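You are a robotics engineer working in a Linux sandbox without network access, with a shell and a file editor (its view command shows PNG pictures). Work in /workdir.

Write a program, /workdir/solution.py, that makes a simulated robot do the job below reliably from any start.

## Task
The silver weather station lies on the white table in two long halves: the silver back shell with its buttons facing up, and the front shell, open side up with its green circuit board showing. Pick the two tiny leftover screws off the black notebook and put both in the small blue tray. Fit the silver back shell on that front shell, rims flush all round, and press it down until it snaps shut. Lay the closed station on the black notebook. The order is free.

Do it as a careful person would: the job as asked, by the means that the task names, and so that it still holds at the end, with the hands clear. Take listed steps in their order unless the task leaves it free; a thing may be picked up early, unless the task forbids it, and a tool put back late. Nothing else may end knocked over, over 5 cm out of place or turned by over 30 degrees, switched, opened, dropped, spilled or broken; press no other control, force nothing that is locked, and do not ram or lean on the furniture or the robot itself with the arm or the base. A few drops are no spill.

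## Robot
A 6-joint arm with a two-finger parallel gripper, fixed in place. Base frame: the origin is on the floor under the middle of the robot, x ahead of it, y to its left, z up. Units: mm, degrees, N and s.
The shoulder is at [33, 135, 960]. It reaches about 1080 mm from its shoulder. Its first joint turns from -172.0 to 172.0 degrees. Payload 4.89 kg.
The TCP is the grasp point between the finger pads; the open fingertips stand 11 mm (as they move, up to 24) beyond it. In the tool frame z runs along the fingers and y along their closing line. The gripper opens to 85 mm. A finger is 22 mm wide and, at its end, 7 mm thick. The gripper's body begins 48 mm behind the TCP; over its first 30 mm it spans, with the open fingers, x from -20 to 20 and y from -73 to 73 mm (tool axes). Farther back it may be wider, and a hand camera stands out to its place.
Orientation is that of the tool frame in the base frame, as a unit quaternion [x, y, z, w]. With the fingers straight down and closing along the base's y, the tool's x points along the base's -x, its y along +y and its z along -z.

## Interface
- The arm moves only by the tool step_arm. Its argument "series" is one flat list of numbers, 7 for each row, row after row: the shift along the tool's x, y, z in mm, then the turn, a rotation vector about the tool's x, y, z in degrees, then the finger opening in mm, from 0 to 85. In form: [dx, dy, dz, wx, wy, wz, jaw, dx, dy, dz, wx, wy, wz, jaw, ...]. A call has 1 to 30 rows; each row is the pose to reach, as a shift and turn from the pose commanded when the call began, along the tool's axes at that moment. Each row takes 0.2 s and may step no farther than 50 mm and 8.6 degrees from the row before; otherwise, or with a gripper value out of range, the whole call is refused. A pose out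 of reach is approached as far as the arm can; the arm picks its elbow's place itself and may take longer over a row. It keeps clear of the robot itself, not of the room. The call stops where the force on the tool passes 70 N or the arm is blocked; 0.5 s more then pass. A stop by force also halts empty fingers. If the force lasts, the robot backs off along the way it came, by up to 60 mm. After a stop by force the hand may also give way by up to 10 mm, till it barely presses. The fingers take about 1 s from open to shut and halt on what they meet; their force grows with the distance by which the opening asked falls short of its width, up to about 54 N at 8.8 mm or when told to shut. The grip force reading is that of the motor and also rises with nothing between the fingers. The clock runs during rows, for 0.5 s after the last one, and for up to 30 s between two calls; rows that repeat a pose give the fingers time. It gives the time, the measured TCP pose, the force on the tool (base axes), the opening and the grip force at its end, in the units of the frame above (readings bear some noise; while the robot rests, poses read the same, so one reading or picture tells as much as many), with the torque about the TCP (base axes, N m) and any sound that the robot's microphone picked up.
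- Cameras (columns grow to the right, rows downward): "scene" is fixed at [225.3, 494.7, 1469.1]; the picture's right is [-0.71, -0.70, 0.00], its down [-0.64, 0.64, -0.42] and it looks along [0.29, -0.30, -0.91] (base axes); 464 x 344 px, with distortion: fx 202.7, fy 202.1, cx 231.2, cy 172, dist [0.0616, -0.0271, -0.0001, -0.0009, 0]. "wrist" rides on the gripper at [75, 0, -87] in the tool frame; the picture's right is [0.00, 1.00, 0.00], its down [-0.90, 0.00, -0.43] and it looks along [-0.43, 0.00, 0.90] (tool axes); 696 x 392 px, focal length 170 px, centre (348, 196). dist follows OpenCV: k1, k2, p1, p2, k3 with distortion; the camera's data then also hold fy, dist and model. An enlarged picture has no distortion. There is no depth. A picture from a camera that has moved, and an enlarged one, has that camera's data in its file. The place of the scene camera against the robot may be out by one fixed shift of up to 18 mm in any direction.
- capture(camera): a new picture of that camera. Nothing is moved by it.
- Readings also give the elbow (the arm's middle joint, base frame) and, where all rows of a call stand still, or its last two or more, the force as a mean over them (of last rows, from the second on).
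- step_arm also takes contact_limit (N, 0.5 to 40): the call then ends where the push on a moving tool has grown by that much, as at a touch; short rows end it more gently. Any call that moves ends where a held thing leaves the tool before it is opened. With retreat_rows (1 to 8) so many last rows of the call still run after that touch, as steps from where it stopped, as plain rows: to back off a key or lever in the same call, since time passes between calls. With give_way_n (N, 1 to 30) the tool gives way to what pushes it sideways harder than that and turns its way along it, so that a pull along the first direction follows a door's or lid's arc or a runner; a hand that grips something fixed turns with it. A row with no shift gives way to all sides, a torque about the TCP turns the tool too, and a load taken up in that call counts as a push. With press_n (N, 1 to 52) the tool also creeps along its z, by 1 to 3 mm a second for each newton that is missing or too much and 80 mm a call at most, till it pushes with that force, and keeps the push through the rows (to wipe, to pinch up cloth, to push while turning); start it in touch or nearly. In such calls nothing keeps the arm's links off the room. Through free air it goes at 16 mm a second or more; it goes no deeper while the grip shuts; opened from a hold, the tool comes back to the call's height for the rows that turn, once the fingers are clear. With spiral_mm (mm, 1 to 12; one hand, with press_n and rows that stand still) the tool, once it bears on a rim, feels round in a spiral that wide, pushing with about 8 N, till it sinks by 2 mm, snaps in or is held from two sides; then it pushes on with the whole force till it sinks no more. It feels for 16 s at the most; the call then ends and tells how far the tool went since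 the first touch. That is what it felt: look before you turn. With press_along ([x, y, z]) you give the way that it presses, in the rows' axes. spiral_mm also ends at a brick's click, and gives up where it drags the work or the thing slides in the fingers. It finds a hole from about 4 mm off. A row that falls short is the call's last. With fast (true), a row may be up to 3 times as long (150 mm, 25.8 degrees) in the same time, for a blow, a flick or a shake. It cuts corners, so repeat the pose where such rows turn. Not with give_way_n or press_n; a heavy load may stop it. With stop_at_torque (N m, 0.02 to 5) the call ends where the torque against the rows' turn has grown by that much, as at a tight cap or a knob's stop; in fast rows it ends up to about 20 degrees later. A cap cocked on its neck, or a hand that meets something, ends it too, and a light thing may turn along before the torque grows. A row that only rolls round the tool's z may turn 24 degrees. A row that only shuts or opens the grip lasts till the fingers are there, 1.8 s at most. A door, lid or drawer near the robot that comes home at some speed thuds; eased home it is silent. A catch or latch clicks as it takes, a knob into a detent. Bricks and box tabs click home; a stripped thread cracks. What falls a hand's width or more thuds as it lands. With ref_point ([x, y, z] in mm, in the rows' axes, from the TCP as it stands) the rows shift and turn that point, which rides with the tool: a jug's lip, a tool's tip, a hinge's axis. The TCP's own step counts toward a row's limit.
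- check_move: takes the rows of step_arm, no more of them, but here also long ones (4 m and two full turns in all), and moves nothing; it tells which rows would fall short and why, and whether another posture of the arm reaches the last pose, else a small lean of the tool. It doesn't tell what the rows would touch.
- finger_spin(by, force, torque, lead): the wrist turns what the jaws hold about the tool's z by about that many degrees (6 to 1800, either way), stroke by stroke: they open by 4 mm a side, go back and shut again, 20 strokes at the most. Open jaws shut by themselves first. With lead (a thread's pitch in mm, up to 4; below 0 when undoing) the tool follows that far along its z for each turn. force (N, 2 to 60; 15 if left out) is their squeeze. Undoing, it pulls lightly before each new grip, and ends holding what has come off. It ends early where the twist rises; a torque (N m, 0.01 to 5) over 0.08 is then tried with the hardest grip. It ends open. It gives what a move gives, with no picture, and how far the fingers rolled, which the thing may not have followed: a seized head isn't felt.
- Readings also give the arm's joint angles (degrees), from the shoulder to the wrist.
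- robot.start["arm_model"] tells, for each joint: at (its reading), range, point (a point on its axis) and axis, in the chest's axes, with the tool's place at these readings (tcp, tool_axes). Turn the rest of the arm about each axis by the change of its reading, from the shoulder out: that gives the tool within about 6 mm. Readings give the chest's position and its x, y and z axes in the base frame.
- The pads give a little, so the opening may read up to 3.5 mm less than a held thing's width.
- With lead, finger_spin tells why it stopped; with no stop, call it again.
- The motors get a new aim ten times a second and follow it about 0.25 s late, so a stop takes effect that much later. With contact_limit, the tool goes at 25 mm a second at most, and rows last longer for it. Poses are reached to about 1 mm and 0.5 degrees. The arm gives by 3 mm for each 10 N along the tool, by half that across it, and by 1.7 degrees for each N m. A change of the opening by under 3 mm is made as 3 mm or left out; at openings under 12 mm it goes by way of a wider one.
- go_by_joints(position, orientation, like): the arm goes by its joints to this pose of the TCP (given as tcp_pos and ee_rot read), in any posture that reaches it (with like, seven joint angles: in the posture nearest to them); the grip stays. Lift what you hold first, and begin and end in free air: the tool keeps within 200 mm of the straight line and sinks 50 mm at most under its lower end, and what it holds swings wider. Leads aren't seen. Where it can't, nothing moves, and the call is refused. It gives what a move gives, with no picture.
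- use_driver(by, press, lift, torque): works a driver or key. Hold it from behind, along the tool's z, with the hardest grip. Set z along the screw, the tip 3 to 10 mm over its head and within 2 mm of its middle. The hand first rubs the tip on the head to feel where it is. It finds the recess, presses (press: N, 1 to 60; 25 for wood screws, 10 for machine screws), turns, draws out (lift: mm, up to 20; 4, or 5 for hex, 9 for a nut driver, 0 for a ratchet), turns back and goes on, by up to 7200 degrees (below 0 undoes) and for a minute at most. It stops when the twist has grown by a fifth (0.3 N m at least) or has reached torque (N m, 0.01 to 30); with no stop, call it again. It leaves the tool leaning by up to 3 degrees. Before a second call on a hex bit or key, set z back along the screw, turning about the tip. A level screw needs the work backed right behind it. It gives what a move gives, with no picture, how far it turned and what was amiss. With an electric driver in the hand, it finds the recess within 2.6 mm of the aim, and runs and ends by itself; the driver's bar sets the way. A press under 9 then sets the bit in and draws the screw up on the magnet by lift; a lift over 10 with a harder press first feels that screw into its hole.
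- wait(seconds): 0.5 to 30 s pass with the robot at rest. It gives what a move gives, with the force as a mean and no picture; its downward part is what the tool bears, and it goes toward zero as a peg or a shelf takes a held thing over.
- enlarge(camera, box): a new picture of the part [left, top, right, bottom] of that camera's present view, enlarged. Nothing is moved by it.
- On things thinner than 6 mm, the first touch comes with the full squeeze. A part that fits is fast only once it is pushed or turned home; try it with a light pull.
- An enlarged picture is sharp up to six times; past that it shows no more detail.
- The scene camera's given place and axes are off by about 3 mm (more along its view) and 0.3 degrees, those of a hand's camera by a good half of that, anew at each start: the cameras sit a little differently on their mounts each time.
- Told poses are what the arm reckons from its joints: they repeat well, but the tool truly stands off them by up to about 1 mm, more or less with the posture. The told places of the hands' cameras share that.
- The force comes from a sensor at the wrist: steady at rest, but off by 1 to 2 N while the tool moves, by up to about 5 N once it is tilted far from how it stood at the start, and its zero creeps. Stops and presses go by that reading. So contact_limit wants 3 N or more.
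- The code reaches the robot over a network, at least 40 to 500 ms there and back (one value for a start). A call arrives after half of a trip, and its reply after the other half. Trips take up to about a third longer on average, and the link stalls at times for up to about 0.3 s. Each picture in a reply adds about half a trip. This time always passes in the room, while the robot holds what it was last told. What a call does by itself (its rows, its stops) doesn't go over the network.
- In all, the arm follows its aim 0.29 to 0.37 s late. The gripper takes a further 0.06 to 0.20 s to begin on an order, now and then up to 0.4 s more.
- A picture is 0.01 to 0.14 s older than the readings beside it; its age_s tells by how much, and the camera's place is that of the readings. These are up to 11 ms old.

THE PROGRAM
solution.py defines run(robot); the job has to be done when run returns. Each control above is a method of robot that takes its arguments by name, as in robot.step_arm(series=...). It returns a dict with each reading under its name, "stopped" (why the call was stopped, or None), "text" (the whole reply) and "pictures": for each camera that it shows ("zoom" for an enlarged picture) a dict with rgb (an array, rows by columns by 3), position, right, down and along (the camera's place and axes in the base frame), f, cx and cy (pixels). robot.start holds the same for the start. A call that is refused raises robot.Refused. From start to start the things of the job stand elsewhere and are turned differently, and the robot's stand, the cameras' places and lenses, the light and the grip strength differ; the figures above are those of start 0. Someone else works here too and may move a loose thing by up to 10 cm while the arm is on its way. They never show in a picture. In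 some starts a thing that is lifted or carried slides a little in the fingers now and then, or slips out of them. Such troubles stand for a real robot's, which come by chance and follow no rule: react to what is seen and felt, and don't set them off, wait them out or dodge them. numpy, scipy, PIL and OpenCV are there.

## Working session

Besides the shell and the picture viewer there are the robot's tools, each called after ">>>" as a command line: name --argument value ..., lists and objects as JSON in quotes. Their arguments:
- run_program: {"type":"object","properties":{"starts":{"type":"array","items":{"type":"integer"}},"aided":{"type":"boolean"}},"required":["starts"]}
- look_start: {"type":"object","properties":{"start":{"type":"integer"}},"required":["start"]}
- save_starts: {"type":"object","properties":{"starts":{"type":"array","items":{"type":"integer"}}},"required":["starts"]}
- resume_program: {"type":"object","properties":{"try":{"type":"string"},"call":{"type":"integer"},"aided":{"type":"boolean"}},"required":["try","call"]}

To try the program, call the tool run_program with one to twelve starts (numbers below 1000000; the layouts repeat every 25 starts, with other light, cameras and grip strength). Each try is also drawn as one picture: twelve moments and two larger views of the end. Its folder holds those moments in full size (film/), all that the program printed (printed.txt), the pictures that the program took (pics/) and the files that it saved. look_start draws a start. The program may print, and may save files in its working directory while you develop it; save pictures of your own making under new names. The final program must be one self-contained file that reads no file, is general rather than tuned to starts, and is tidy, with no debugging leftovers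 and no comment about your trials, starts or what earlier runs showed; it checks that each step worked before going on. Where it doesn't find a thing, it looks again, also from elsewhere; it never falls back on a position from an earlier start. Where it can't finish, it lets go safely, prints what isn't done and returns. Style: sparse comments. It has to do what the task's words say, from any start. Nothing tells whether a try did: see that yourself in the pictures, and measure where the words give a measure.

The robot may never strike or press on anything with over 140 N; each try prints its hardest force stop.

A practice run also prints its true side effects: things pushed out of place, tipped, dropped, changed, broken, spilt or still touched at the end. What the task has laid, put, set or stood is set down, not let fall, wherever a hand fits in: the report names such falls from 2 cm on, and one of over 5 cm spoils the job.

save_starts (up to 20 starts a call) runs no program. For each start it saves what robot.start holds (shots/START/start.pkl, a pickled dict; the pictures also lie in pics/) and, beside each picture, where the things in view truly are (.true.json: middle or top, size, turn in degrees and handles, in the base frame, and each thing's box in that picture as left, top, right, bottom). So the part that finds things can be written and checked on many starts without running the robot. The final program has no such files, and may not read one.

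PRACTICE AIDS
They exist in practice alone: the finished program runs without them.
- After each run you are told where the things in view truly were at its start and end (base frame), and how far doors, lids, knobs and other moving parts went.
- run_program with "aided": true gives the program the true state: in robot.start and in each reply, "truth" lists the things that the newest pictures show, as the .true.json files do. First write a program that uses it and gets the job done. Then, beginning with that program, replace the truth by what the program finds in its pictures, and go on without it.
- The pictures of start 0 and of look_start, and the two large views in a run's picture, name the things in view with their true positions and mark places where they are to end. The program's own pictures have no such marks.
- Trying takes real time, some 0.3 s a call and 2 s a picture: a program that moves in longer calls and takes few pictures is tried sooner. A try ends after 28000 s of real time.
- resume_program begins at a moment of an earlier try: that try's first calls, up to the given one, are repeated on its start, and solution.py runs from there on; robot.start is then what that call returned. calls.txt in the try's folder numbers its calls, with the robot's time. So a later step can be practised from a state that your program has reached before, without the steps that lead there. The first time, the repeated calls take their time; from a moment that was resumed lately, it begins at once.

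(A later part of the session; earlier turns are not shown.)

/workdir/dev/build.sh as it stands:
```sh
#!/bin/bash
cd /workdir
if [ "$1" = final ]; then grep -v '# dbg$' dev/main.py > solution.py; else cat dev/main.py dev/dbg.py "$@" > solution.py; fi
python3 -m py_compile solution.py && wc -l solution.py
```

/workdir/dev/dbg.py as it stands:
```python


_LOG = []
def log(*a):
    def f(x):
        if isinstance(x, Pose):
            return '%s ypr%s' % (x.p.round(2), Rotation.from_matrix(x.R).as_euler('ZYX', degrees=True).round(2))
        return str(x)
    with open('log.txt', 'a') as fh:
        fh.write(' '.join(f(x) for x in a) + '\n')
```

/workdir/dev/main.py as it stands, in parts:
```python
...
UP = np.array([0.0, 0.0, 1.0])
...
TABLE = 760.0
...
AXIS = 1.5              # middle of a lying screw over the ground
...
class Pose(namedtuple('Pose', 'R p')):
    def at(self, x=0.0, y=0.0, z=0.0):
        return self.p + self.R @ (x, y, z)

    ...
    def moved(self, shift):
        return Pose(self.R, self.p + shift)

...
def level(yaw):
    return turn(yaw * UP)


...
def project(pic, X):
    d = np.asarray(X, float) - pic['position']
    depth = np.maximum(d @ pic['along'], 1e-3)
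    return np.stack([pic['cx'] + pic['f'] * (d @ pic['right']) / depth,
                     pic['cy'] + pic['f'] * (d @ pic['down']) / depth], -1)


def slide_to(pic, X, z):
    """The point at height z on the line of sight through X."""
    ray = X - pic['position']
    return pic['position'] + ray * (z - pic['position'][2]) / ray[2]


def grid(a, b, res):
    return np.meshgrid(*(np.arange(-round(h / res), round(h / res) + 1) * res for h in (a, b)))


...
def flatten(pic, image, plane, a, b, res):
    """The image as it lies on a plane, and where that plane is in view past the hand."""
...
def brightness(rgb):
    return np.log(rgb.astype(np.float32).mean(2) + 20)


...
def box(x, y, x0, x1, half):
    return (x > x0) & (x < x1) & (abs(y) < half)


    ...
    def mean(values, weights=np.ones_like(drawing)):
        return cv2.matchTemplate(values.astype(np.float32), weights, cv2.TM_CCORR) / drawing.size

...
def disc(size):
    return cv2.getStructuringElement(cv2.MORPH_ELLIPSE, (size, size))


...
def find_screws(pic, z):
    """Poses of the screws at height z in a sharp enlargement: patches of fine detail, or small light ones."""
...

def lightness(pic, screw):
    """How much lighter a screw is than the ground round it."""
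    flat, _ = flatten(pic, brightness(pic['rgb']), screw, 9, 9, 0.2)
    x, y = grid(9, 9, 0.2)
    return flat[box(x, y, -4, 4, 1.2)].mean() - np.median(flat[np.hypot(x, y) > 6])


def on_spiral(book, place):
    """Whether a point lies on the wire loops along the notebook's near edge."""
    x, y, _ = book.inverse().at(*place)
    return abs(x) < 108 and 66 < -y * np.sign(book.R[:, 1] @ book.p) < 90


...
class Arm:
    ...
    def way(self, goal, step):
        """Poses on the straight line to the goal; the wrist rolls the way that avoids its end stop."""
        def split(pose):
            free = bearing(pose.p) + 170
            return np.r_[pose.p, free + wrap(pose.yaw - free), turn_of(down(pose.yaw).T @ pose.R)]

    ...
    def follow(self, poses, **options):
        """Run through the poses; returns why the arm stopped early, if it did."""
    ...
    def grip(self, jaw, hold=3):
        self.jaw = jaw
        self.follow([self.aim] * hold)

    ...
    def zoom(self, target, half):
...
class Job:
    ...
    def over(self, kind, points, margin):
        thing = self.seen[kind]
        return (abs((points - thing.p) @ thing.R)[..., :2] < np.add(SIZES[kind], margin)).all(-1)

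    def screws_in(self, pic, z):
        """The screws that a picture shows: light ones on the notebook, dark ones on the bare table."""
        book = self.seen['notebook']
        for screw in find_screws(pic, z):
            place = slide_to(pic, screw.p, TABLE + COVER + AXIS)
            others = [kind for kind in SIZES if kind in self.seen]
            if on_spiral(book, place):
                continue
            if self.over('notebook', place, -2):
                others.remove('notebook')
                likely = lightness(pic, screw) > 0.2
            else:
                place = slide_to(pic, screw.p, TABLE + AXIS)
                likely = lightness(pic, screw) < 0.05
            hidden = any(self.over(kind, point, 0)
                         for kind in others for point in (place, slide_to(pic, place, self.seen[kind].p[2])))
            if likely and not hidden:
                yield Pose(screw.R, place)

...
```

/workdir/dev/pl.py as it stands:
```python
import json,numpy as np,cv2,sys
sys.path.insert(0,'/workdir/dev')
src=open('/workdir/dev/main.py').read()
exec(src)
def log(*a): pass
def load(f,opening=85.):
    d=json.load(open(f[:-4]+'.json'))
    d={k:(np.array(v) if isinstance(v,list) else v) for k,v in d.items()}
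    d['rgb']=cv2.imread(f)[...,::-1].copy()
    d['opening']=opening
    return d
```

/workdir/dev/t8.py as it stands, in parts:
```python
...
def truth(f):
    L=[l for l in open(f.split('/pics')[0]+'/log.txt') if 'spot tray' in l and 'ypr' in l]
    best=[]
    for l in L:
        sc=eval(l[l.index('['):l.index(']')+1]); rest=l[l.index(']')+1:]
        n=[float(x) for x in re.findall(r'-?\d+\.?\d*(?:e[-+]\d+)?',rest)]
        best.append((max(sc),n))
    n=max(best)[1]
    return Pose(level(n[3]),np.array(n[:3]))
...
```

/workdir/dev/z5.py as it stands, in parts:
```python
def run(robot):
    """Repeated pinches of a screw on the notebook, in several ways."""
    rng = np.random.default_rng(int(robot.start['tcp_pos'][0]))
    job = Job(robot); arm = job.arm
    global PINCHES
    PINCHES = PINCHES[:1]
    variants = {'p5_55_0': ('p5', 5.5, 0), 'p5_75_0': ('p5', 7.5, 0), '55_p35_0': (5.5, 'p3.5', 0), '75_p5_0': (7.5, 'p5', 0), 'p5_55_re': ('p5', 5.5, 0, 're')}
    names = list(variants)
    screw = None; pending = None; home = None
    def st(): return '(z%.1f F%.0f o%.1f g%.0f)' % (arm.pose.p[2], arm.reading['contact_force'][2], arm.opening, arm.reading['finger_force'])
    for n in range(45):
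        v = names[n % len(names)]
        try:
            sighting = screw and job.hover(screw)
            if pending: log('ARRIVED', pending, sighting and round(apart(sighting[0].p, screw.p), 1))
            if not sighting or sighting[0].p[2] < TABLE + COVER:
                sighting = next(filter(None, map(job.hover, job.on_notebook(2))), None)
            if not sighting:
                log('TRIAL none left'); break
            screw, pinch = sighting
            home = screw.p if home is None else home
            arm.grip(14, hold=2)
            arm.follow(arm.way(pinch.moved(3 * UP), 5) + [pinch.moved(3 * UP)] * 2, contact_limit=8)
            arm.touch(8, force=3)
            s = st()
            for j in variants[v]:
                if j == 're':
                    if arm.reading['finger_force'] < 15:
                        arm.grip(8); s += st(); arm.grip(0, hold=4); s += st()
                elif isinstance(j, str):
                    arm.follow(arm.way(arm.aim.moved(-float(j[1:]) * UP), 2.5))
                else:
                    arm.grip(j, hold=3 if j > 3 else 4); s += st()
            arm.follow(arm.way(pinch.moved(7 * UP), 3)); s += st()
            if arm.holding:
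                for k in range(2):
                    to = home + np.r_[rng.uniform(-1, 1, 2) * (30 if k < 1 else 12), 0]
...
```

```bash
cd /workdir && python3 - <<'EOF'
import cv2,numpy as np,glob,re
T=[]
for r,ts in (('037_start106',(170.9,386.2)),('037_start120',(347.0,709.1)),('037_start215',(80.3,170.3))):
    C=[l.split() for l in open(f'runs/{r}/calls.txt')]
    for t in ts:
        n=next(int(c[0]) for c in C if float(c[1])>t and c[3]=='enlarge')
        f=f'runs/{r}/pics/{n:03d}_zoom.png'; print(f)
        T.append(cv2.imread(f))
cv2.imwrite('pics/a.png',np.vstack([np.hstack(T[i:i+2]) for i in (0,2,4)]))
EOF
```

```text
runs/037_start106/pics/095_zoom.png
runs/037_start106/pics/210_zoom.png
runs/037_start120/pics/195_zoom.png
runs/037_start120/pics/405_zoom.png
runs/037_start215/pics/052_zoom.png
runs/037_start215/pics/121_zoom.png[ WARN:0@0.010] global loadsave.cpp:275 findDecoder imread_('runs/037_start106/pics/095_zoom.png'): can't open/read file: check file path/integrity
[ WARN:0@0.010] global loadsave.cpp:275 findDecoder imread_('runs/037_start106/pics/210_zoom.png'): can't open/read file: check file path/integrity
[ WARN:0@0.010] global loadsave.cpp:275 findDecoder imread_('runs/037_start120/pics/195_zoom.png'): can't open/read file: check file path/integrity
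[ WARN:0@0.010] global loadsave.cpp:275 findDecoder imread_('runs/037_start120/pics/405_zoom.png'): can't open/read file: check file path/integrity
[ WARN:0@0.011] global loadsave.cpp:275 findDecoder imread_('runs/037_start215/pics/052_zoom.png'): can't open/read file: check file path/integrity
[ WARN:0@0.011] global loadsave.cpp:275 findDecoder imread_('runs/037_start215/pics/121_zoom.png'): can't open/read file: check file path/integrity
Traceback (most recent call last):
  File "<stdin>", line 9, in <module>
cv2.error: OpenCV(4.12.0) :-1: error: (-5:Bad argument) in function 'imwrite'
> Overload resolution failed:
>  - img data type = object is not supported
>  - Expected Ptr<cv::UMat> for argument 'img'
```

View /workdir/pics/a.png

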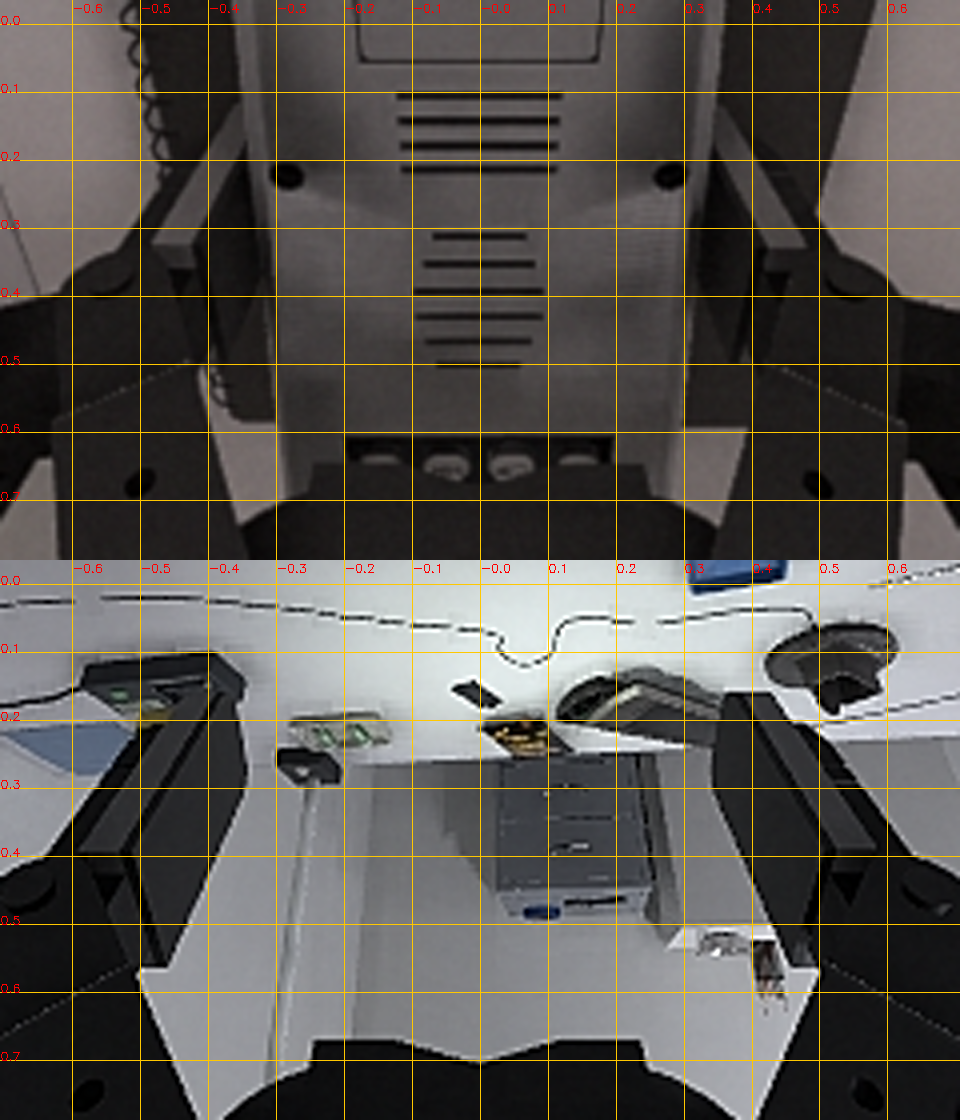

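```bash
cd /workdir && ls runs/037_start106/pics | head -30 | tr '\n' ' '; ls runs/037_start106/pics/*.png | wc -l; grep -E "enlarge|capture" runs/037_start106/calls.txt | head -14 | tr '\n' ';'; grep -cE "enlarge|capture" runs/037_start106/calls.txt; sed -n 88,97p runs/037_start106/calls.txt
```

```text
000_scene.json 000_scene.png 000_wrist.json 000_wrist.png 002_wrist.json 002_wrist.png 006_wrist.json 006_wrist.png 010_wrist.json 010_wrist.png 011_zoom.json 011_zoom.png 012_zoom.json 012_zoom.png 014_zoom.json 014_zoom.png 015_zoom.json 015_zoom.png 016_zoom.json 016_zoom.png 017_zoom.json 017_zoom.png 022_zoom.json 022_zoom.png 039_zoom.json 039_zoom.png 061_zoom.json 061_zoom.png 078_zoom.json 078_zoom.png 55
2 3.5 s capture;5 13.8 s capture;8 18.3 s capture;9 19.6 s enlarge;10 20.3 s enlarge;11 21.1 s enlarge;12 21.9 s enlarge;13 22.6 s enlarge;14 23.3 s enlarge;18 28.9 s enlarge;31 55.7 s enlarge;48 86.5 s enlarge;61 108.0 s enlarge;78 139.2 s enlarge;53
88 160.9 s step_arm
89 163.4 s step_arm
90 164.8 s step_arm
91 167.0 s step_arm
92 168.5 s step_arm
93 169.0 s check_move
94 170.9 s step_arm
95 171.4 s enlarge
96 172.1 s check_move
97 173.6 s step_arm
```

```bash
cd /workdir && cat > dev/at.py <<'EOF'
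import glob
def pic_at(r,t):
    C=[l.split() for l in open(f'runs/{r}/calls.txt')]
    C=[c for c in C if c[3] in('enlarge','capture')]
    fs=[f for f in sorted(glob.glob(f'runs/{r}/pics/*.png'),key=lambda f:int(f.split('/')[-1].split('_')[0])) if '/000_' not in f]
    return next(f for c,f in zip(C,fs) if float(c[1])>t)
EOF
python3 - <<'EOF'
import cv2,numpy as np
exec(open('dev/at.py').read())
T=[]
for r,ts in (('037_start106',(170.9,386.2)),('037_start120',(347.0,709.1)),('037_start215',(80.3,170.3))):
    for t in ts:
        f=pic_at(r,t); print(f)
        T.append(cv2.imread(f))
cv2.imwrite('pics/a.png',np.vstack([np.hstack(T[i:i+2]) for i in (0,2,4)]))
EOF
```

```text
runs/037_start106/pics/120_zoom.png
runs/037_start106/pics/249_zoom.png
runs/037_start120/pics/231_zoom.png
runs/037_start120/pics/454_zoom.png
runs/037_start215/pics/064_zoom.png
runs/037_start215/pics/145_zoom.png
```

View /workdir/pics/a.png

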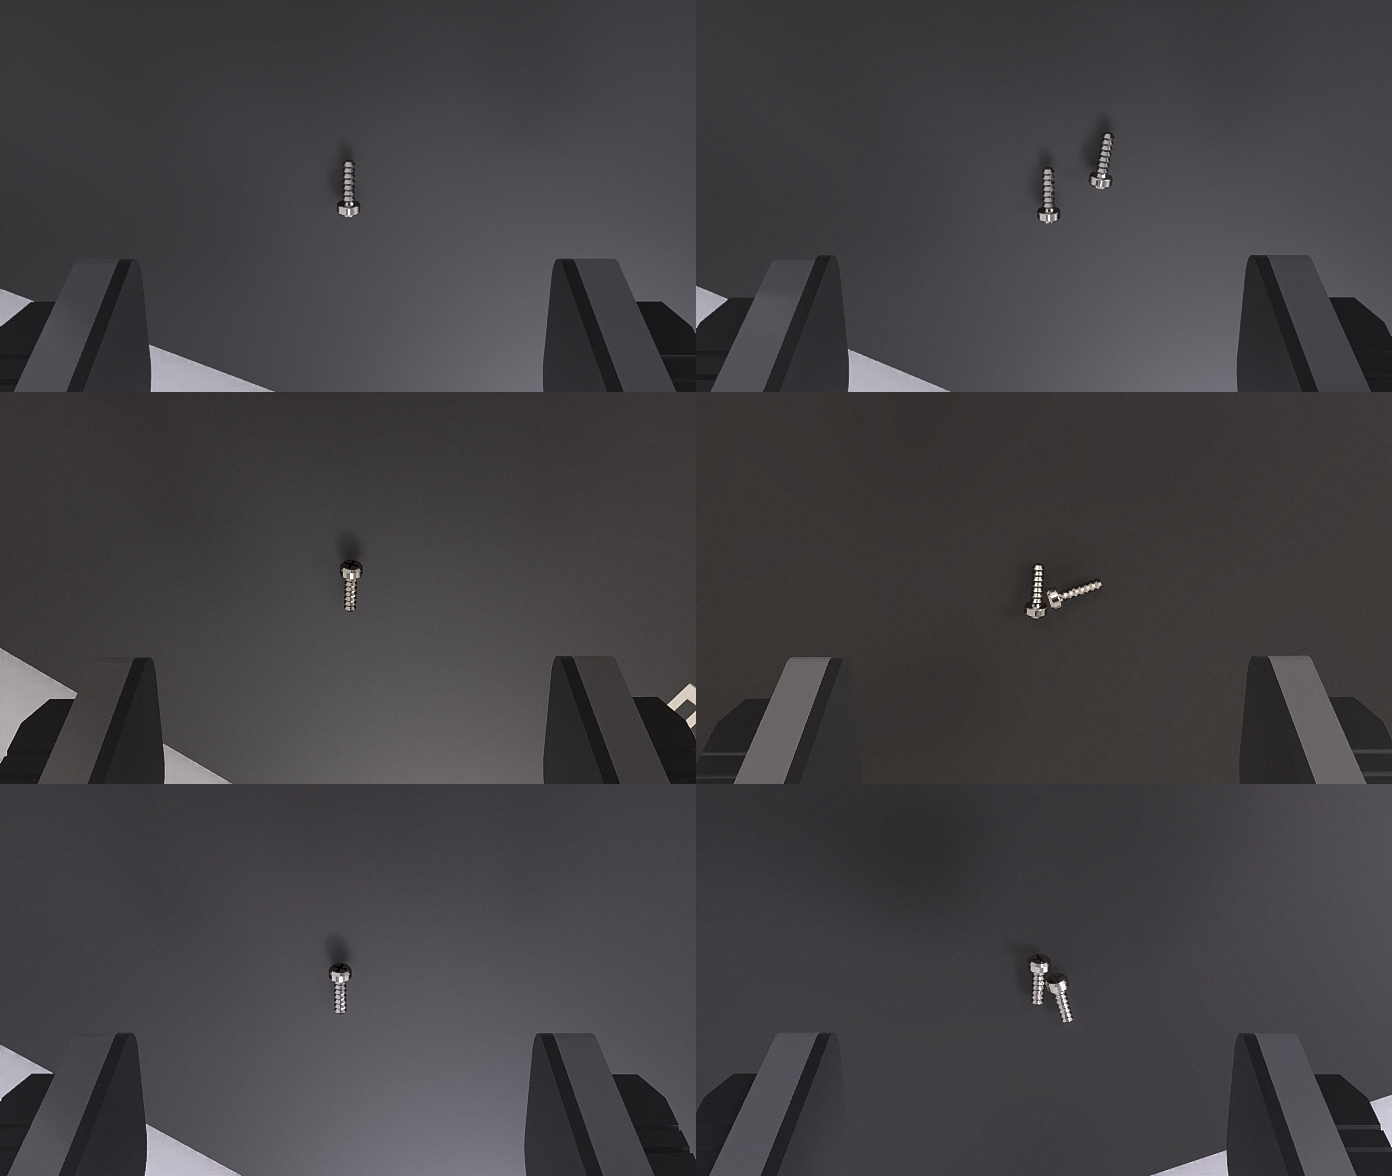

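```bash
cd /workdir && cat > /tmp/d.py <<'EOF'
exec(open('/workdir/dev/pl.py').read())
def log(*a): print('   ',*a)
for f in """runs/037_start106/pics/120_zoom.png
runs/037_start106/pics/249_zoom.png
runs/037_start120/pics/231_zoom.png
runs/037_start120/pics/454_zoom.png
runs/037_start215/pics/064_zoom.png
runs/037_start215/pics/145_zoom.png""".split():
    pic=load(f,50.); print(f)
    for s in find_screws(pic,774.5): print('  ',s.p.round(1),round(s.yaw),lightness(pic,s))
EOF
python3 /tmp/d.py; grep -h "spot notebook" runs/037_start{106,120,215}/log.txt | cut -c1-140;  grep -n -A3 "> 170.9" runs/037_start106/log.txt | cut -c1-100
```

```text
runs/037_start106/pics/120_zoom.png
       blob 11.0 x 4.6 area 37
       blob 11.0 x 4.6 area 37
   [804.6 352.6 774.5] -109 0.080237865
runs/037_start106/pics/249_zoom.png
       blob 11.2 x 4.7 area 38
       blob 10.9 x 4.7 area 37
       blob 11.2 x 4.7 area 38
       blob 10.9 x 4.7 area 37
   [811.3 354.6 774.5] -104 0.10344362
   [801.4 351.  774.5] -112 0.13075924
runs/037_start120/pics/231_zoom.png
       blob 9.9 x 4.5 area 32
       blob 9.9 x 4.5 area 32
   [761.  321.3 774.5] -100 0.1141243
runs/037_start120/pics/454_zoom.png
runs/037_start215/pics/064_zoom.png
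       blob 10.1 x 4.5 area 32
       blob 10.1 x 4.5 area 32
   [763.9 319.1 774.5] -101 0.108986855
runs/037_start215/pics/145_zoom.png
   spot notebook [0.91, 0.63, 0.57, 0.54] [745.73 352.16 773.  ] ypr[135.   0.   0.]
   spot notebook [0.94, 0.65, 0.58, 0.54] [748.67 352.27 773.  ] ypr[135.   0.   0.]
   spot notebook [0.92, 0.65, 0.58, 0.55] [750.9  353.09 773.  ] ypr[135.   0.   0.]
   spot notebook [0.95, 0.64, 0.58, 0.54] [753.13 351.09 773.  ] ypr[135.   0.   0.]
   spot notebook [0.92, 0.64, 0.58, 0.55] [755.24 352.01 773.  ] ypr[135.   0.   0.]
   spot notebook [0.94, 0.63, 0.6, 0.54] [760.16 352.97 773.  ] ypr[137.   0.   0.]
   spot notebook [0.92, 0.63, 0.59, 0.55] [762.26 353.82 773.  ] ypr[137.   0.   0.]
   spot notebook [0.93, 0.63, 0.59, 0.53] [761.52 354.5  773.  ] ypr[137.   0.   0.]
   spot notebook [0.46, 0.42, 0.41, 0.38] None
   spot notebook [0.62, 0.59, 0.41, 0.42] None
   spot notebook [0.94, 0.63, 0.56, 0.49] [712.77 320.   773.  ] ypr[135.   0.   0.]
   spot notebook [0.94, 0.65, 0.58, 0.53] [715.   317.99 773.  ] ypr[135.   0.   0.]
   spot notebook [0.92, 0.66, 0.59, 0.53] [716.3 318.1 773. ] ypr[135.   0.   0.]
   spot notebook [0.95, 0.65, 0.58, 0.53] [727.45 309.47 773.  ] ypr[135.   0.   0.]
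   spot notebook [0.92, 0.66, 0.59, 0.53] [728.86 309.47 773.  ] ypr[135.   0.   0.]
   spot notebook [0.95, 0.65, 0.58, 0.53] [732.17 314.64 773.  ] ypr[135.   0.   0.]
   spot notebook [0.92, 0.66, 0.6, 0.53] [733.69 314.53 773.  ] ypr[135.   0.   0.]
   spot notebook [0.92, 0.66, 0.58, 0.51] [734.4  315.23 773.  ] ypr[135.   0.   0.]
   spot notebook [0.81, 0.58, 0.6, 0.55] [710.2  309.11 773.  ] ypr[136.   0.   0.]
   spot notebook [0.94, 0.65, 0.58, 0.52] [713.4  315.58 773.  ] ypr[135.   0.   0.]
   spot notebook [0.91, 0.66, 0.59, 0.52] [715.41 316.39 773.  ] ypr[135.   0.   0.]
   spot notebook [0.94, 0.65, 0.58, 0.52] [713.99 316.39 773.  ] ypr[135.   0.   0.]
   spot notebook [0.91, 0.66, 0.59, 0.52] [716.11 315.46 773.  ] ypr[135.   0.   0.]
   spot notebook [0.94, 0.65, 0.58, 0.52] [717.63 314.16 773.  ] ypr[135.   0.   0.]
   spot notebook [0.92, 0.66, 0.59, 0.52] [719.86 313.57 773.  ] ypr[135.   0.   0.]
   spot notebook [0.92, 0.65, 0.59, 0.5] [719.15 314.28 773.  ] ypr[135.   0.   0.]
140:     > 170.9 [804.4, 353.7, 829.4] [-0.7, 0.1, 0.0] 50.0 0.1 {'contact_limit': 8}   
141-   blob 11.0 x 4.6 area 37
142-   blob 11.0 x 4.6 area 37
143-ARRIVED p5_55_re ok None
```

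```bash
cd /workdir && cat > dev/t9.py <<'EOF'
exec(open('/workdir/dev/pl.py').read())
import glob,pickle,re
from multiprocessing import Pool
cv2.setNumThreads(1)
def feats(pic,screw):
    flat,_=flatten(pic,brightness(pic['rgb']),screw,9,9,0.2)
    x,y=grid(9,9,0.2); g=np.median(flat[np.hypot(x,y)>6]); s=flat[box(x,y,-4,4,1.2)]
    return [s.mean()-g,*(np.percentile(s,(10,90))-g),g]
def one(f):
    pic=load(f,50.)
    if pic['f']<900: return []
    R=[]
    for s in find_screws(pic,774.5):
        u,v=project(pic,s.p)
        crop=cv2.getRectSubPix(pic['rgb'][...,::-1].copy(),(80,80),(float(u),float(v)))
        R.append((f,s.p,feats(pic,s),crop))
    return R
fs=[f for r in ('029','030','031','033','035','036','037') for f in sorted(glob.glob('runs/%s*/pics/*zoom.png'%r))]
with Pool(2) as P: R=sum(P.map(one,fs,20),[])
pickle.dump(R,open('/tmp/cands.pkl','wb')); print(len(fs),len(R))
EOF
time python3 dev/t9.py
```

```text
2250 2493
real	1m17.943s
user	2m21.946s
sys	0m5.848s
```

```bash
cd /workdir && cat > dev/t10.py <<'EOF'
exec(open('/workdir/dev/pl.py').read())
import pickle,re
R=pickle.load(open('/tmp/cands.pkl','rb'))
B={}
def book(f):
    d=f.split('/pics')[0]
    if d not in B:
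        L=[l for l in open(d+'/log.txt') if 'spot notebook' in l and 'ypr' in l]
        B[d]=None
        if L:
            l=max(L,key=lambda l:max(eval(l[l.index('['):l.index(']')+1]))); n=[float(x) for x in re.findall(r'-?\d+\.?\d*(?:e[-+]\d+)?',l[l.index(']')+1:])]
            B[d]=Pose(level(n[3]),np.array(n[:3]))
    return B[d]
on=[]
for f,p,ft,crop in R:
    b=book(f)
    if b is None or on_spiral(b,p): continue
    if (abs((p-b.p)@b.R)[:2]<(103,75.5)).all(): on.append((ft,crop,f))
print(len(on))
on.sort(key=lambda o:o[0][0])
sel=[o for o in on if o[0][0]<0.25]; print(len(sel))
sel=sel[::max(1,len(sel)//150+1)] if len(sel)>150 else sel
T=[]
for ft,c,f in sel:
    c=cv2.resize(c,(110,110)); cv2.putText(c,'%.2f %.2f'%(ft[0],ft[2]),(2,12),0,0.42,(0,255,255)); T.append(c)
while len(T)%15: T.append(T[0]*0)
cv2.imwrite('pics/a.png',np.vstack([np.hstack(T[i:i+15]) for i in range(0,len(T),15)]))
EOF
python3 dev/t10.py
```

```text
775
228
```

View /workdir/pics/a.png

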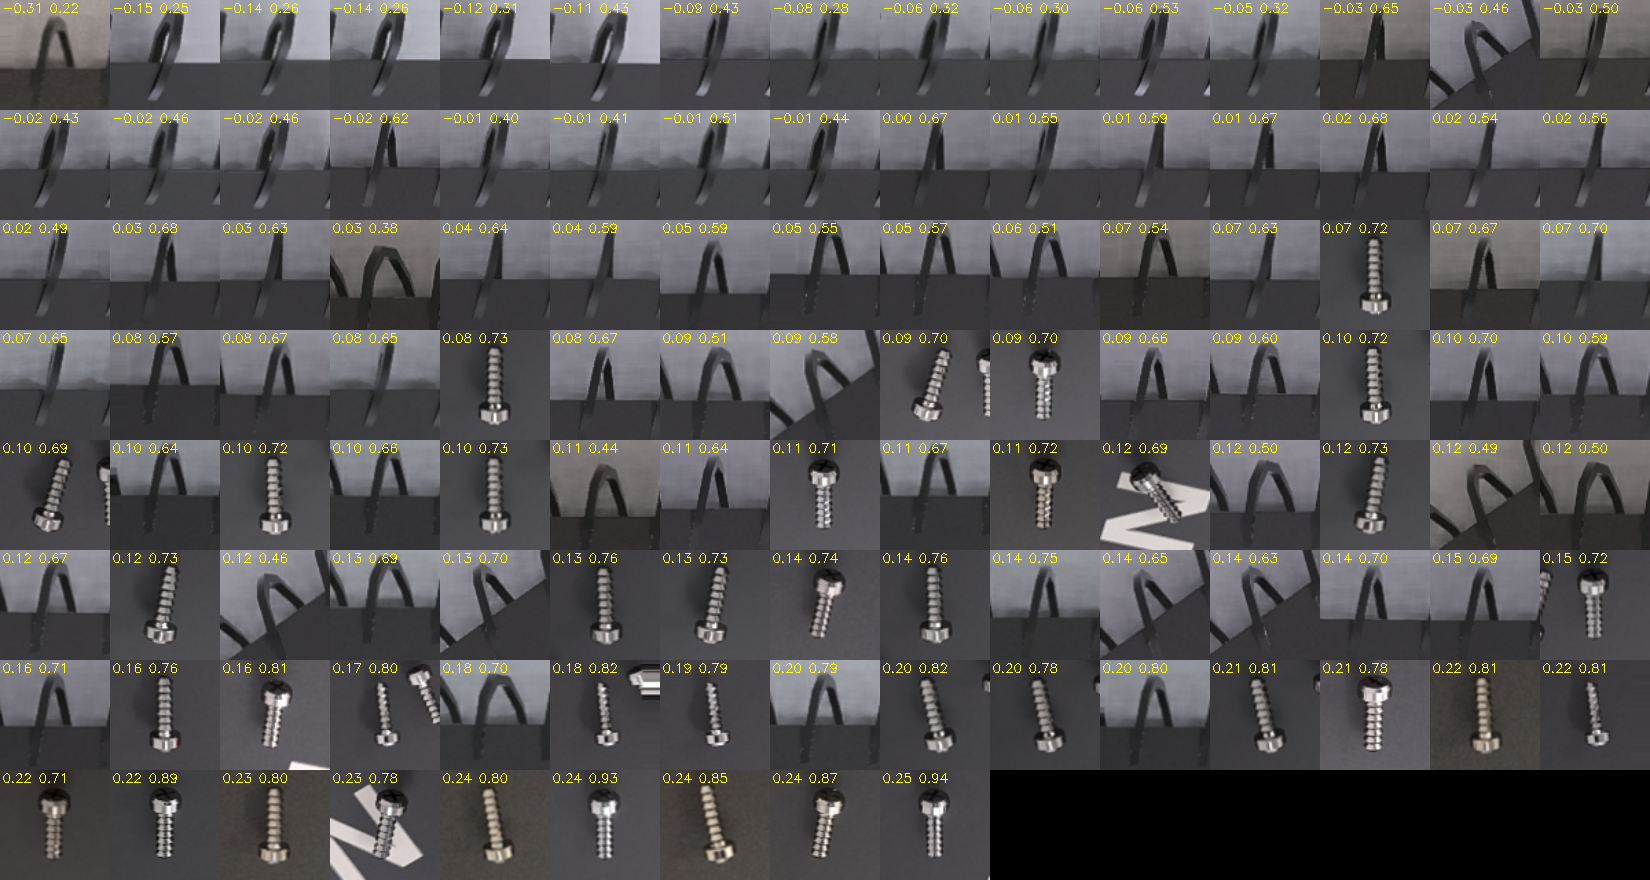

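```bash
cd /workdir && python3 - <<'EOF'
s=open('dev/t9.py').read()
s=s.replace("""    return [s.mean()-g,*(np.percentile(s,(10,90))-g),g]""","""    th=cv2.morphologyEx(flat,cv2.MORPH_TOPHAT,disc(9))[box(x,y,-4,4,1.2)]
    return [s.mean()-g,*(np.percentile(s,(10,90))-g),g,th.mean(),np.percentile(th,90)]""")
open('dev/t9.py','w').write(s)
s=open('dev/t10.py').read()
s=s[:s.index('on=[]')]+'''
on=[];off=[]
for f,p,ft,crop in R:
    b=book(f)
    if b is None: continue
    if (abs((p-b.p)@b.R)[:2]<(103,75.5)).all() or on_spiral(b,p): on.append((ft,crop,f,on_spiral(b,p)))
    else: off.append((ft,crop,f,0))
print(len(on),len(off))
def sheet(sel,k,name):
    T=[]
    for ft,c,f,sp in sel:
        c=cv2.resize(c,(100,100)); cv2.putText(c,'%.2f %.2f'%(ft[0],ft[k]),(2,12),0,0.42,(0,0,255) if sp else (0,255,255)); T.append(c)
    while len(T)%16: T.append(T[0]*0)
    cv2.imwrite(name,np.vstack([np.hstack(T[i:i+16]) for i in range(0,len(T),16)]))
on.sort(key=lambda o:o[0][4])
print(np.histogram([o[0][4] for o in on],np.arange(0,0.6,0.03))[0])
sel=[o for o in on if 0.09<o[0][4]<0.27]; print(len(sel))
sheet(sel[::len(sel)//96+1],4,'pics/a.png')
off.sort(key=lambda o:o[0][4])
print(np.histogram([o[0][4] for o in off],np.arange(0,0.6,0.03))[0])
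sheet(off[::len(off)//128+1],4,'pics/b.png')
'''
open('dev/t10.py','w').write(s)
EOF
python3 dev/t9.py; python3 dev/t10.py
```

```text
2250 2493
2357 136
[ 13 461 422 427 272 124  20  17  16  30  47  41  44  35  54  53  66  55
  51]
876
[ 4 18 23  7  8  7 11 19 15  6  2  1  3  1  4  3  2  1  1]
```

View /workdir/pics/a.png

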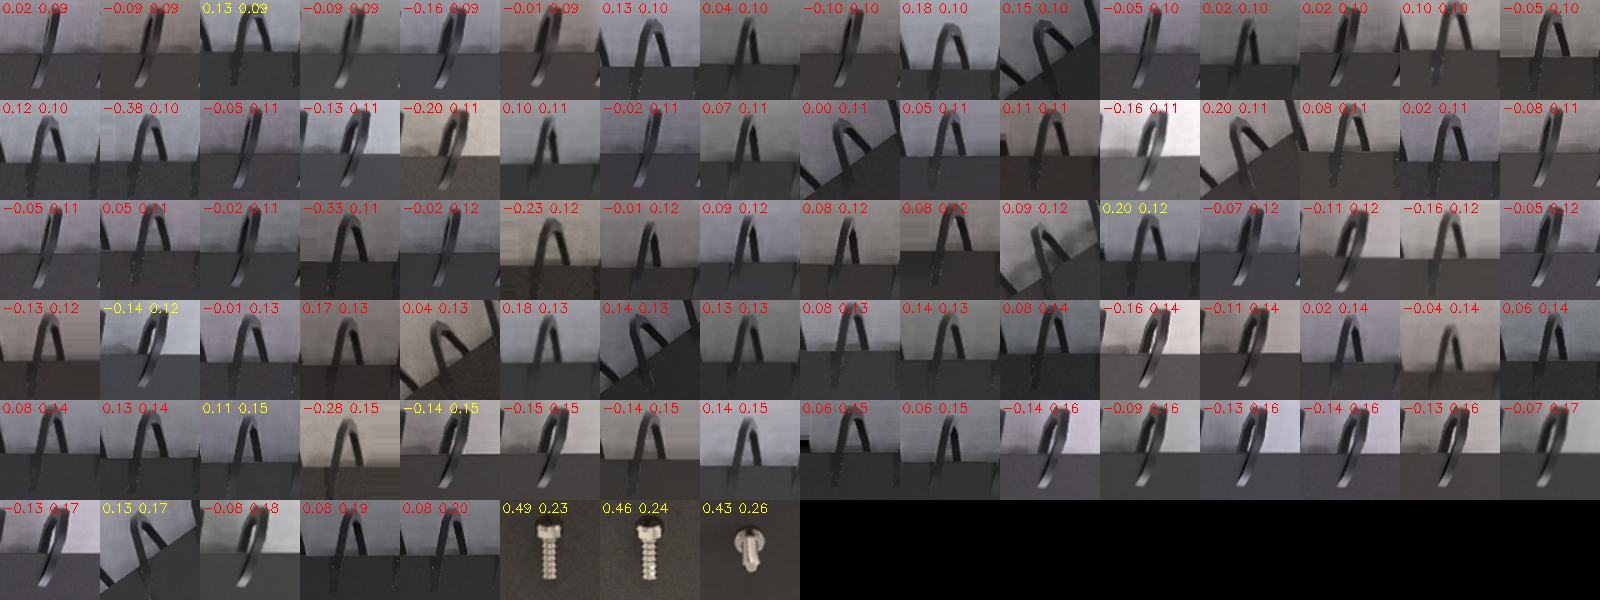

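View /workdir/pics/b.png

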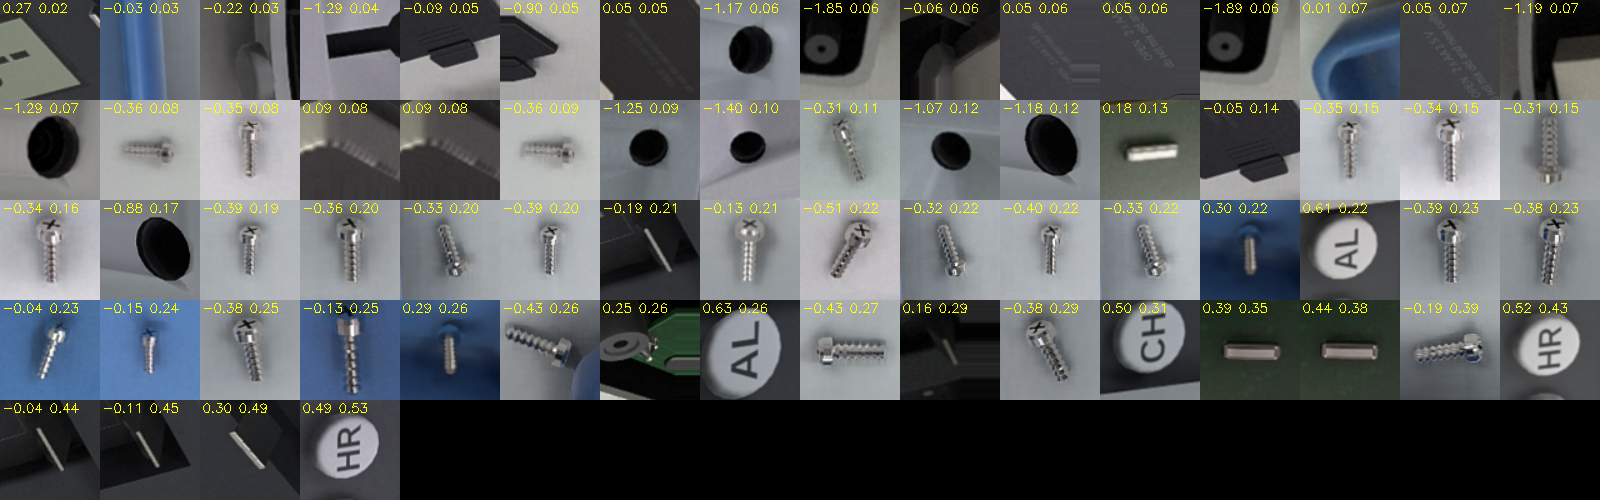

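```bash
cd /workdir && cat >> dev/t10.py <<'EOF'
print(sorted((round(float(o[0][4]),2),round(float(o[0][0]),2)) for o in on if not o[3] and o[0][4]>0.17)[:40])
EOF
python3 dev/t10.py | tail -1; python3 - <<'EOF'
s=open('/workdir/dev/main.py').read()
s=s.replace('''def lightness(pic, screw):
    """How much lighter a screw is than the ground round it."""
    flat, _ = flatten(pic, brightness(pic['rgb']), screw, 9, 9, 0.2)
    x, y = grid(9, 9, 0.2)
    return flat[box(x, y, -4, 4, 1.2)].mean() - np.median(flat[np.hypot(x, y) > 6])
''','''def shine(pic, screw):
    """How much a screw glints, and how much lighter it is than the ground round it."""
    flat, _ = flatten(pic, brightness(pic['rgb']), screw, 9, 9, 0.2)
    x, y = grid(9, 9, 0.2)
    body = box(x, y, -4, 4, 1.2)
    glint = cv2.morphologyEx(flat, cv2.MORPH_TOPHAT, disc(9))
    return glint[body].mean(), flat[body].mean() - np.median(flat[np.hypot(x, y) > 6])
''')
s=s.replace('''            if self.over('notebook', place, -2):
                others.remove('notebook')
                likely = lightness(pic, screw) > 0.2
            else:
                place = slide_to(pic, screw.p, TABLE + AXIS)
                likely = lightness(pic, screw) < 0.05
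''','''            glint, lightness = shine(pic, screw)
            if self.over('notebook', place, -2):
                others.remove('notebook')
                likely = glint > 0.17 or lightness > 0.25
            else:
                place = slide_to(pic, screw.p, TABLE + AXIS)
                likely = lightness < 0.05
''')
s=s.replace("The screws that a picture shows: light ones on the notebook,","The screws that a picture shows: shiny ones on the notebook,")
open('/workdir/dev/main.py','w').write(s)
s=open('/workdir/dev/z5.py').read()
a=s.index("    variants ="); b=s.index("    names =")
s=s[:a]+"    variants = {'75_p5_0': (7.5, 'p5', 0), '95_p5_0': (9.5, 'p5', 0), 'p5_0': ('p5', 0), 'p5_55_re': ('p5', 5.5, 0, 're')}\n"+s[b:]
s=s.replace("""    for n in range(45):
        v = names[n % len(names)]
""","""    for n, v in enumerate(np.concatenate([rng.permutation(names) for _ in range(14)])):
        v = str(v)
        if n % 14 == 0: screw = pending = home = None
""")
s=s.replace("arm.grip(8); s += st(); arm.grip(0, hold=4)","arm.grip(7.5); s += st(); arm.follow(arm.way(pinch.moved(-4.5 * UP), 2.5)); arm.grip(0, hold=4)")
open('/workdir/dev/z5.py','w').write(s)
EOF
dev/build.sh dev/z5.py
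```

```text
[(0.17, 0.03), (0.17, 0.13), (0.17, 0.19), (0.17, 0.37), (0.18, 0.14), (0.19, 0.48), (0.21, 0.11), (0.21, 0.47), (0.21, 0.48), (0.21, 0.48), (0.21, 0.5), (0.22, 0.48), (0.22, 0.49), (0.23, 0.36), (0.23, 0.46), (0.23, 0.47), (0.23, 0.47), (0.23, 0.49), (0.23, 0.49), (0.23, 0.49), (0.23, 0.49), (0.24, 0.46), (0.24, 0.47), (0.24, 0.47), (0.25, 0.47), (0.25, 0.5), (0.25, 0.51), (0.26, 0.31), (0.26, 0.43), (0.26, 0.46), (0.26, 0.48), (0.26, 0.49), (0.26, 0.5), (0.26, 0.5), (0.26, 0.53), (0.27, 0.44), (0.27, 0.45), (0.27, 0.45), (0.27, 0.46), (0.27, 0.5)]
1023 solution.py
```

>>> run_program --starts '[106,120,17,215]' --aided true

```text
start 106: the program ran to its end; ended at 1995 s after 1054 calls; force stops 0; side effects: none; picture: runs/038_start106/film.png
truly, at the start (base frame, mm): screw tray middle [555.0, 777.0, 768.0], turned 55.0 degrees; silver weather station middle [566.0, 566.0, 767.0], turned -45.0 degrees; notebook middle [750.0, 354.0, 766.0], turned 45.0 degrees
truly, at the end (base frame, mm): case screw middle [738.0, 380.0, 774.0], turned 137.0 degrees; screw tray middle [555.0, 777.0, 768.0], turned 55.0 degrees; silver weather station middle [566.0, 566.0, 767.0], turned -45.0 degrees; notebook middle [787.0, 371.0, 766.0], turned 46.0 degrees; silver station talk button middle [649.0, 482.0, 768.0], slid to -0.0 (shut 0.0, open 1.0); stand cord middle [865.0, 571.0, 765.0]; battery charger middle [1015.0, 520.0, 773.0], turned -41.0 degrees; grey station battery cover middle [873.0, 790.0, 762.0], turned -109.0 degrees; sponge middle [1131.0, 573.0, 776.0]
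truly, parts that move: silver station talk button slides from 0 (shut) to 1 (open) mm: -0 at the start, -0 to -0 on the way, -0 at the end; charger start button slides from 0 (shut) to 1 (open) mm: -0 at the start, -0 to -0 on the way, -0 at the end

start 120: the program ran to its end; ended at 1909 s after 1072 calls; force stops 0; side effects: none; picture: runs/038_start120/film.png
truly, at the start (base frame, mm): screw tray middle [614.0, 732.0, 769.0], turned -147.0 degrees; silver weather station middle [530.0, 530.0, 767.0], turned -45.0 degrees; notebook middle [714.0, 318.0, 766.0], turned 45.0 degrees; silver station back shell middle [318.0, 743.0, 770.0], turned -45.0 degrees; silver station battery cover middle [268.0, 793.0, 779.0], turned -45.0 degrees
truly, at the end (base frame, mm): case screw middle [751.0, 308.0, 774.0], turned 88.0 degrees; screw tray middle [614.0, 732.0, 769.0], turned -147.0 degrees; silver weather station middle [530.0, 530.0, 767.0], turned -45.0 degrees; notebook middle [751.0, 314.0, 766.0], turned 47.0 degrees; silver station talk button middle [614.0, 447.0, 768.0], slid to -0.0 (shut 0.0, open 1.0); stand cord middle [830.0, 536.0, 765.0]; battery charger middle [979.0, 484.0, 773.0], turned -41.0 degrees; stand adapter plug middle [1155.0, 231.0, 890.0], turned -135.0 degrees; battery charger cord middle [1154.0, 360.0, 779.0]; sponge middle [1096.0, 537.0, 776.0]
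truly, parts that move: silver station talk button slides from 0 (shut) to 1 (open) mm: -0 at the start, -0 to -0 on the way, -0 at the end; charger start button slides from 0 (shut) to 1 (open) mm: -0 at the start, -0 to -0 on the way, -0 at the end

start 17: the program ran to its end; ended at 1477 s after 1021 calls; force stops 3, the hardest at 70 N; side effects: notebook was pushed out of place; picture: runs/038_start17/film.png
truly, at the start (base frame, mm): screw tray middle [811.0, 433.0, 768.0], turned -147.0 degrees; silver weather station middle [566.0, 495.0, 767.0], turned -45.0 degrees; notebook middle [750.0, 283.0, 766.0], turned 45.0 degrees; silver station back shell middle [354.0, 707.0, 770.0], turned -45.0 degrees; silver station battery cover middle [303.0, 758.0, 779.0], turned -45.0 degrees
truly, at the end (base frame, mm): case screw middle [783.0, 264.0, 774.0], turned -12.0 degrees; screw tray middle [821.0, 447.0, 768.0], turned -140.0 degrees; case screw middle [762.0, 298.0, 775.0], turned -37.0 degrees; silver weather station middle [566.0, 495.0, 767.0], turned -45.0 degrees; notebook middle [806.0, 292.0, 766.0], turned 49.0 degrees; silver station talk button middle [649.0, 411.0, 768.0], slid to -0.0 (shut 0.0, open 1.0); stand cord middle [867.0, 502.0, 765.0]; battery charger middle [1015.0, 449.0, 773.0], turned -41.0 degrees; stand adapter plug middle [1190.0, 196.0, 890.0], turned -135.0 degrees; battery charger cord middle [1189.0, 325.0, 779.0]; sponge middle [1131.0, 502.0, 776.0]
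truly, parts that move: silver station alarm button slides from 0 (shut) to 1 (open) mm: -0 at the start, -0 to -0 on the way, -0 at the end; silver station hour button slides from 0 (shut) to 1 (open) mm: -0 at the start, -0 to -0 on the way, -0 at the end; silver station unit button slides from 0 (shut) to 1 (open) mm: -0 at the start, -0 to -0 on the way, -0 at the end; silver station channel button slides from 0 (shut) to 1 (open) mm: -0 at the start, -0 to -0 on the way, -0 at the end; silver station talk button slides from 0 (shut) to 1 (open) mm: -0 at the start, -0 to -0 on the way, -0 at the end; charger start button slides from 0 (shut) to 1 (open) mm: -0 at the start, -0 to -0 on the way, -0 at the end

start 215: the program ran to its end; ended at 1560 s after 1027 calls; force stops 1, the hardest at 70 N; side effects: none; picture: runs/038_start215/film.png
truly, at the start (base frame, mm): screw tray middle [730.0, 553.0, 768.0], turned -86.0 degrees; silver weather station middle [530.0, 531.0, 767.0], turned -45.0 degrees; notebook middle [714.0, 318.0, 766.0], turned 45.0 degrees
truly, at the end (base frame, mm): case screw middle [781.0, 327.0, 775.0], turned -86.0 degrees; screw tray middle [730.0, 553.0, 768.0], turned -86.0 degrees; case screw middle [713.0, 325.0, 775.0], turned -43.0 degrees; silver weather station middle [530.0, 531.0, 767.0], turned -45.0 degrees; notebook middle [758.0, 313.0, 766.0], turned 42.0 degrees; stand cord middle [829.0, 536.0, 765.0]; battery charger middle [979.0, 485.0, 773.0], turned -41.0 degrees; charger first slot spring middle [947.0, 530.0, 783.0], slid to -0.0 (shut 0.0, open 2.0); stand adapter plug middle [1155.0, 232.0, 890.0], turned -135.0 degrees; battery charger cord middle [1154.0, 361.0,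 779.0]; sponge middle [1096.0, 538.0, 776.0]; rechargeable battery middle [1008.0, 669.0, 771.0], turned 45.0 degrees; rechargeable tray middle [993.0, 683.0, 767.0], turned -42.0 degrees; rechargeable battery middle [978.0, 696.0, 771.0], turned 50.0 degrees; grey station battery cover middle [838.0, 755.0, 762.0], turned -109.0 degrees
truly, parts that move: silver station talk button slides from 0 (shut) to 1 (open) mm: -0 at the start, -0 to -0 on the way, -0 at the end; charger start button slides from 0 (shut) to 1 (open) mm: -0 at the start, -0 to -0 on the way, -0 at the end; charger first slot spring slides from 0 (shut) to 2 (open) mm: -0 at the start, -0 to -0 on the way, -0 at the end
```

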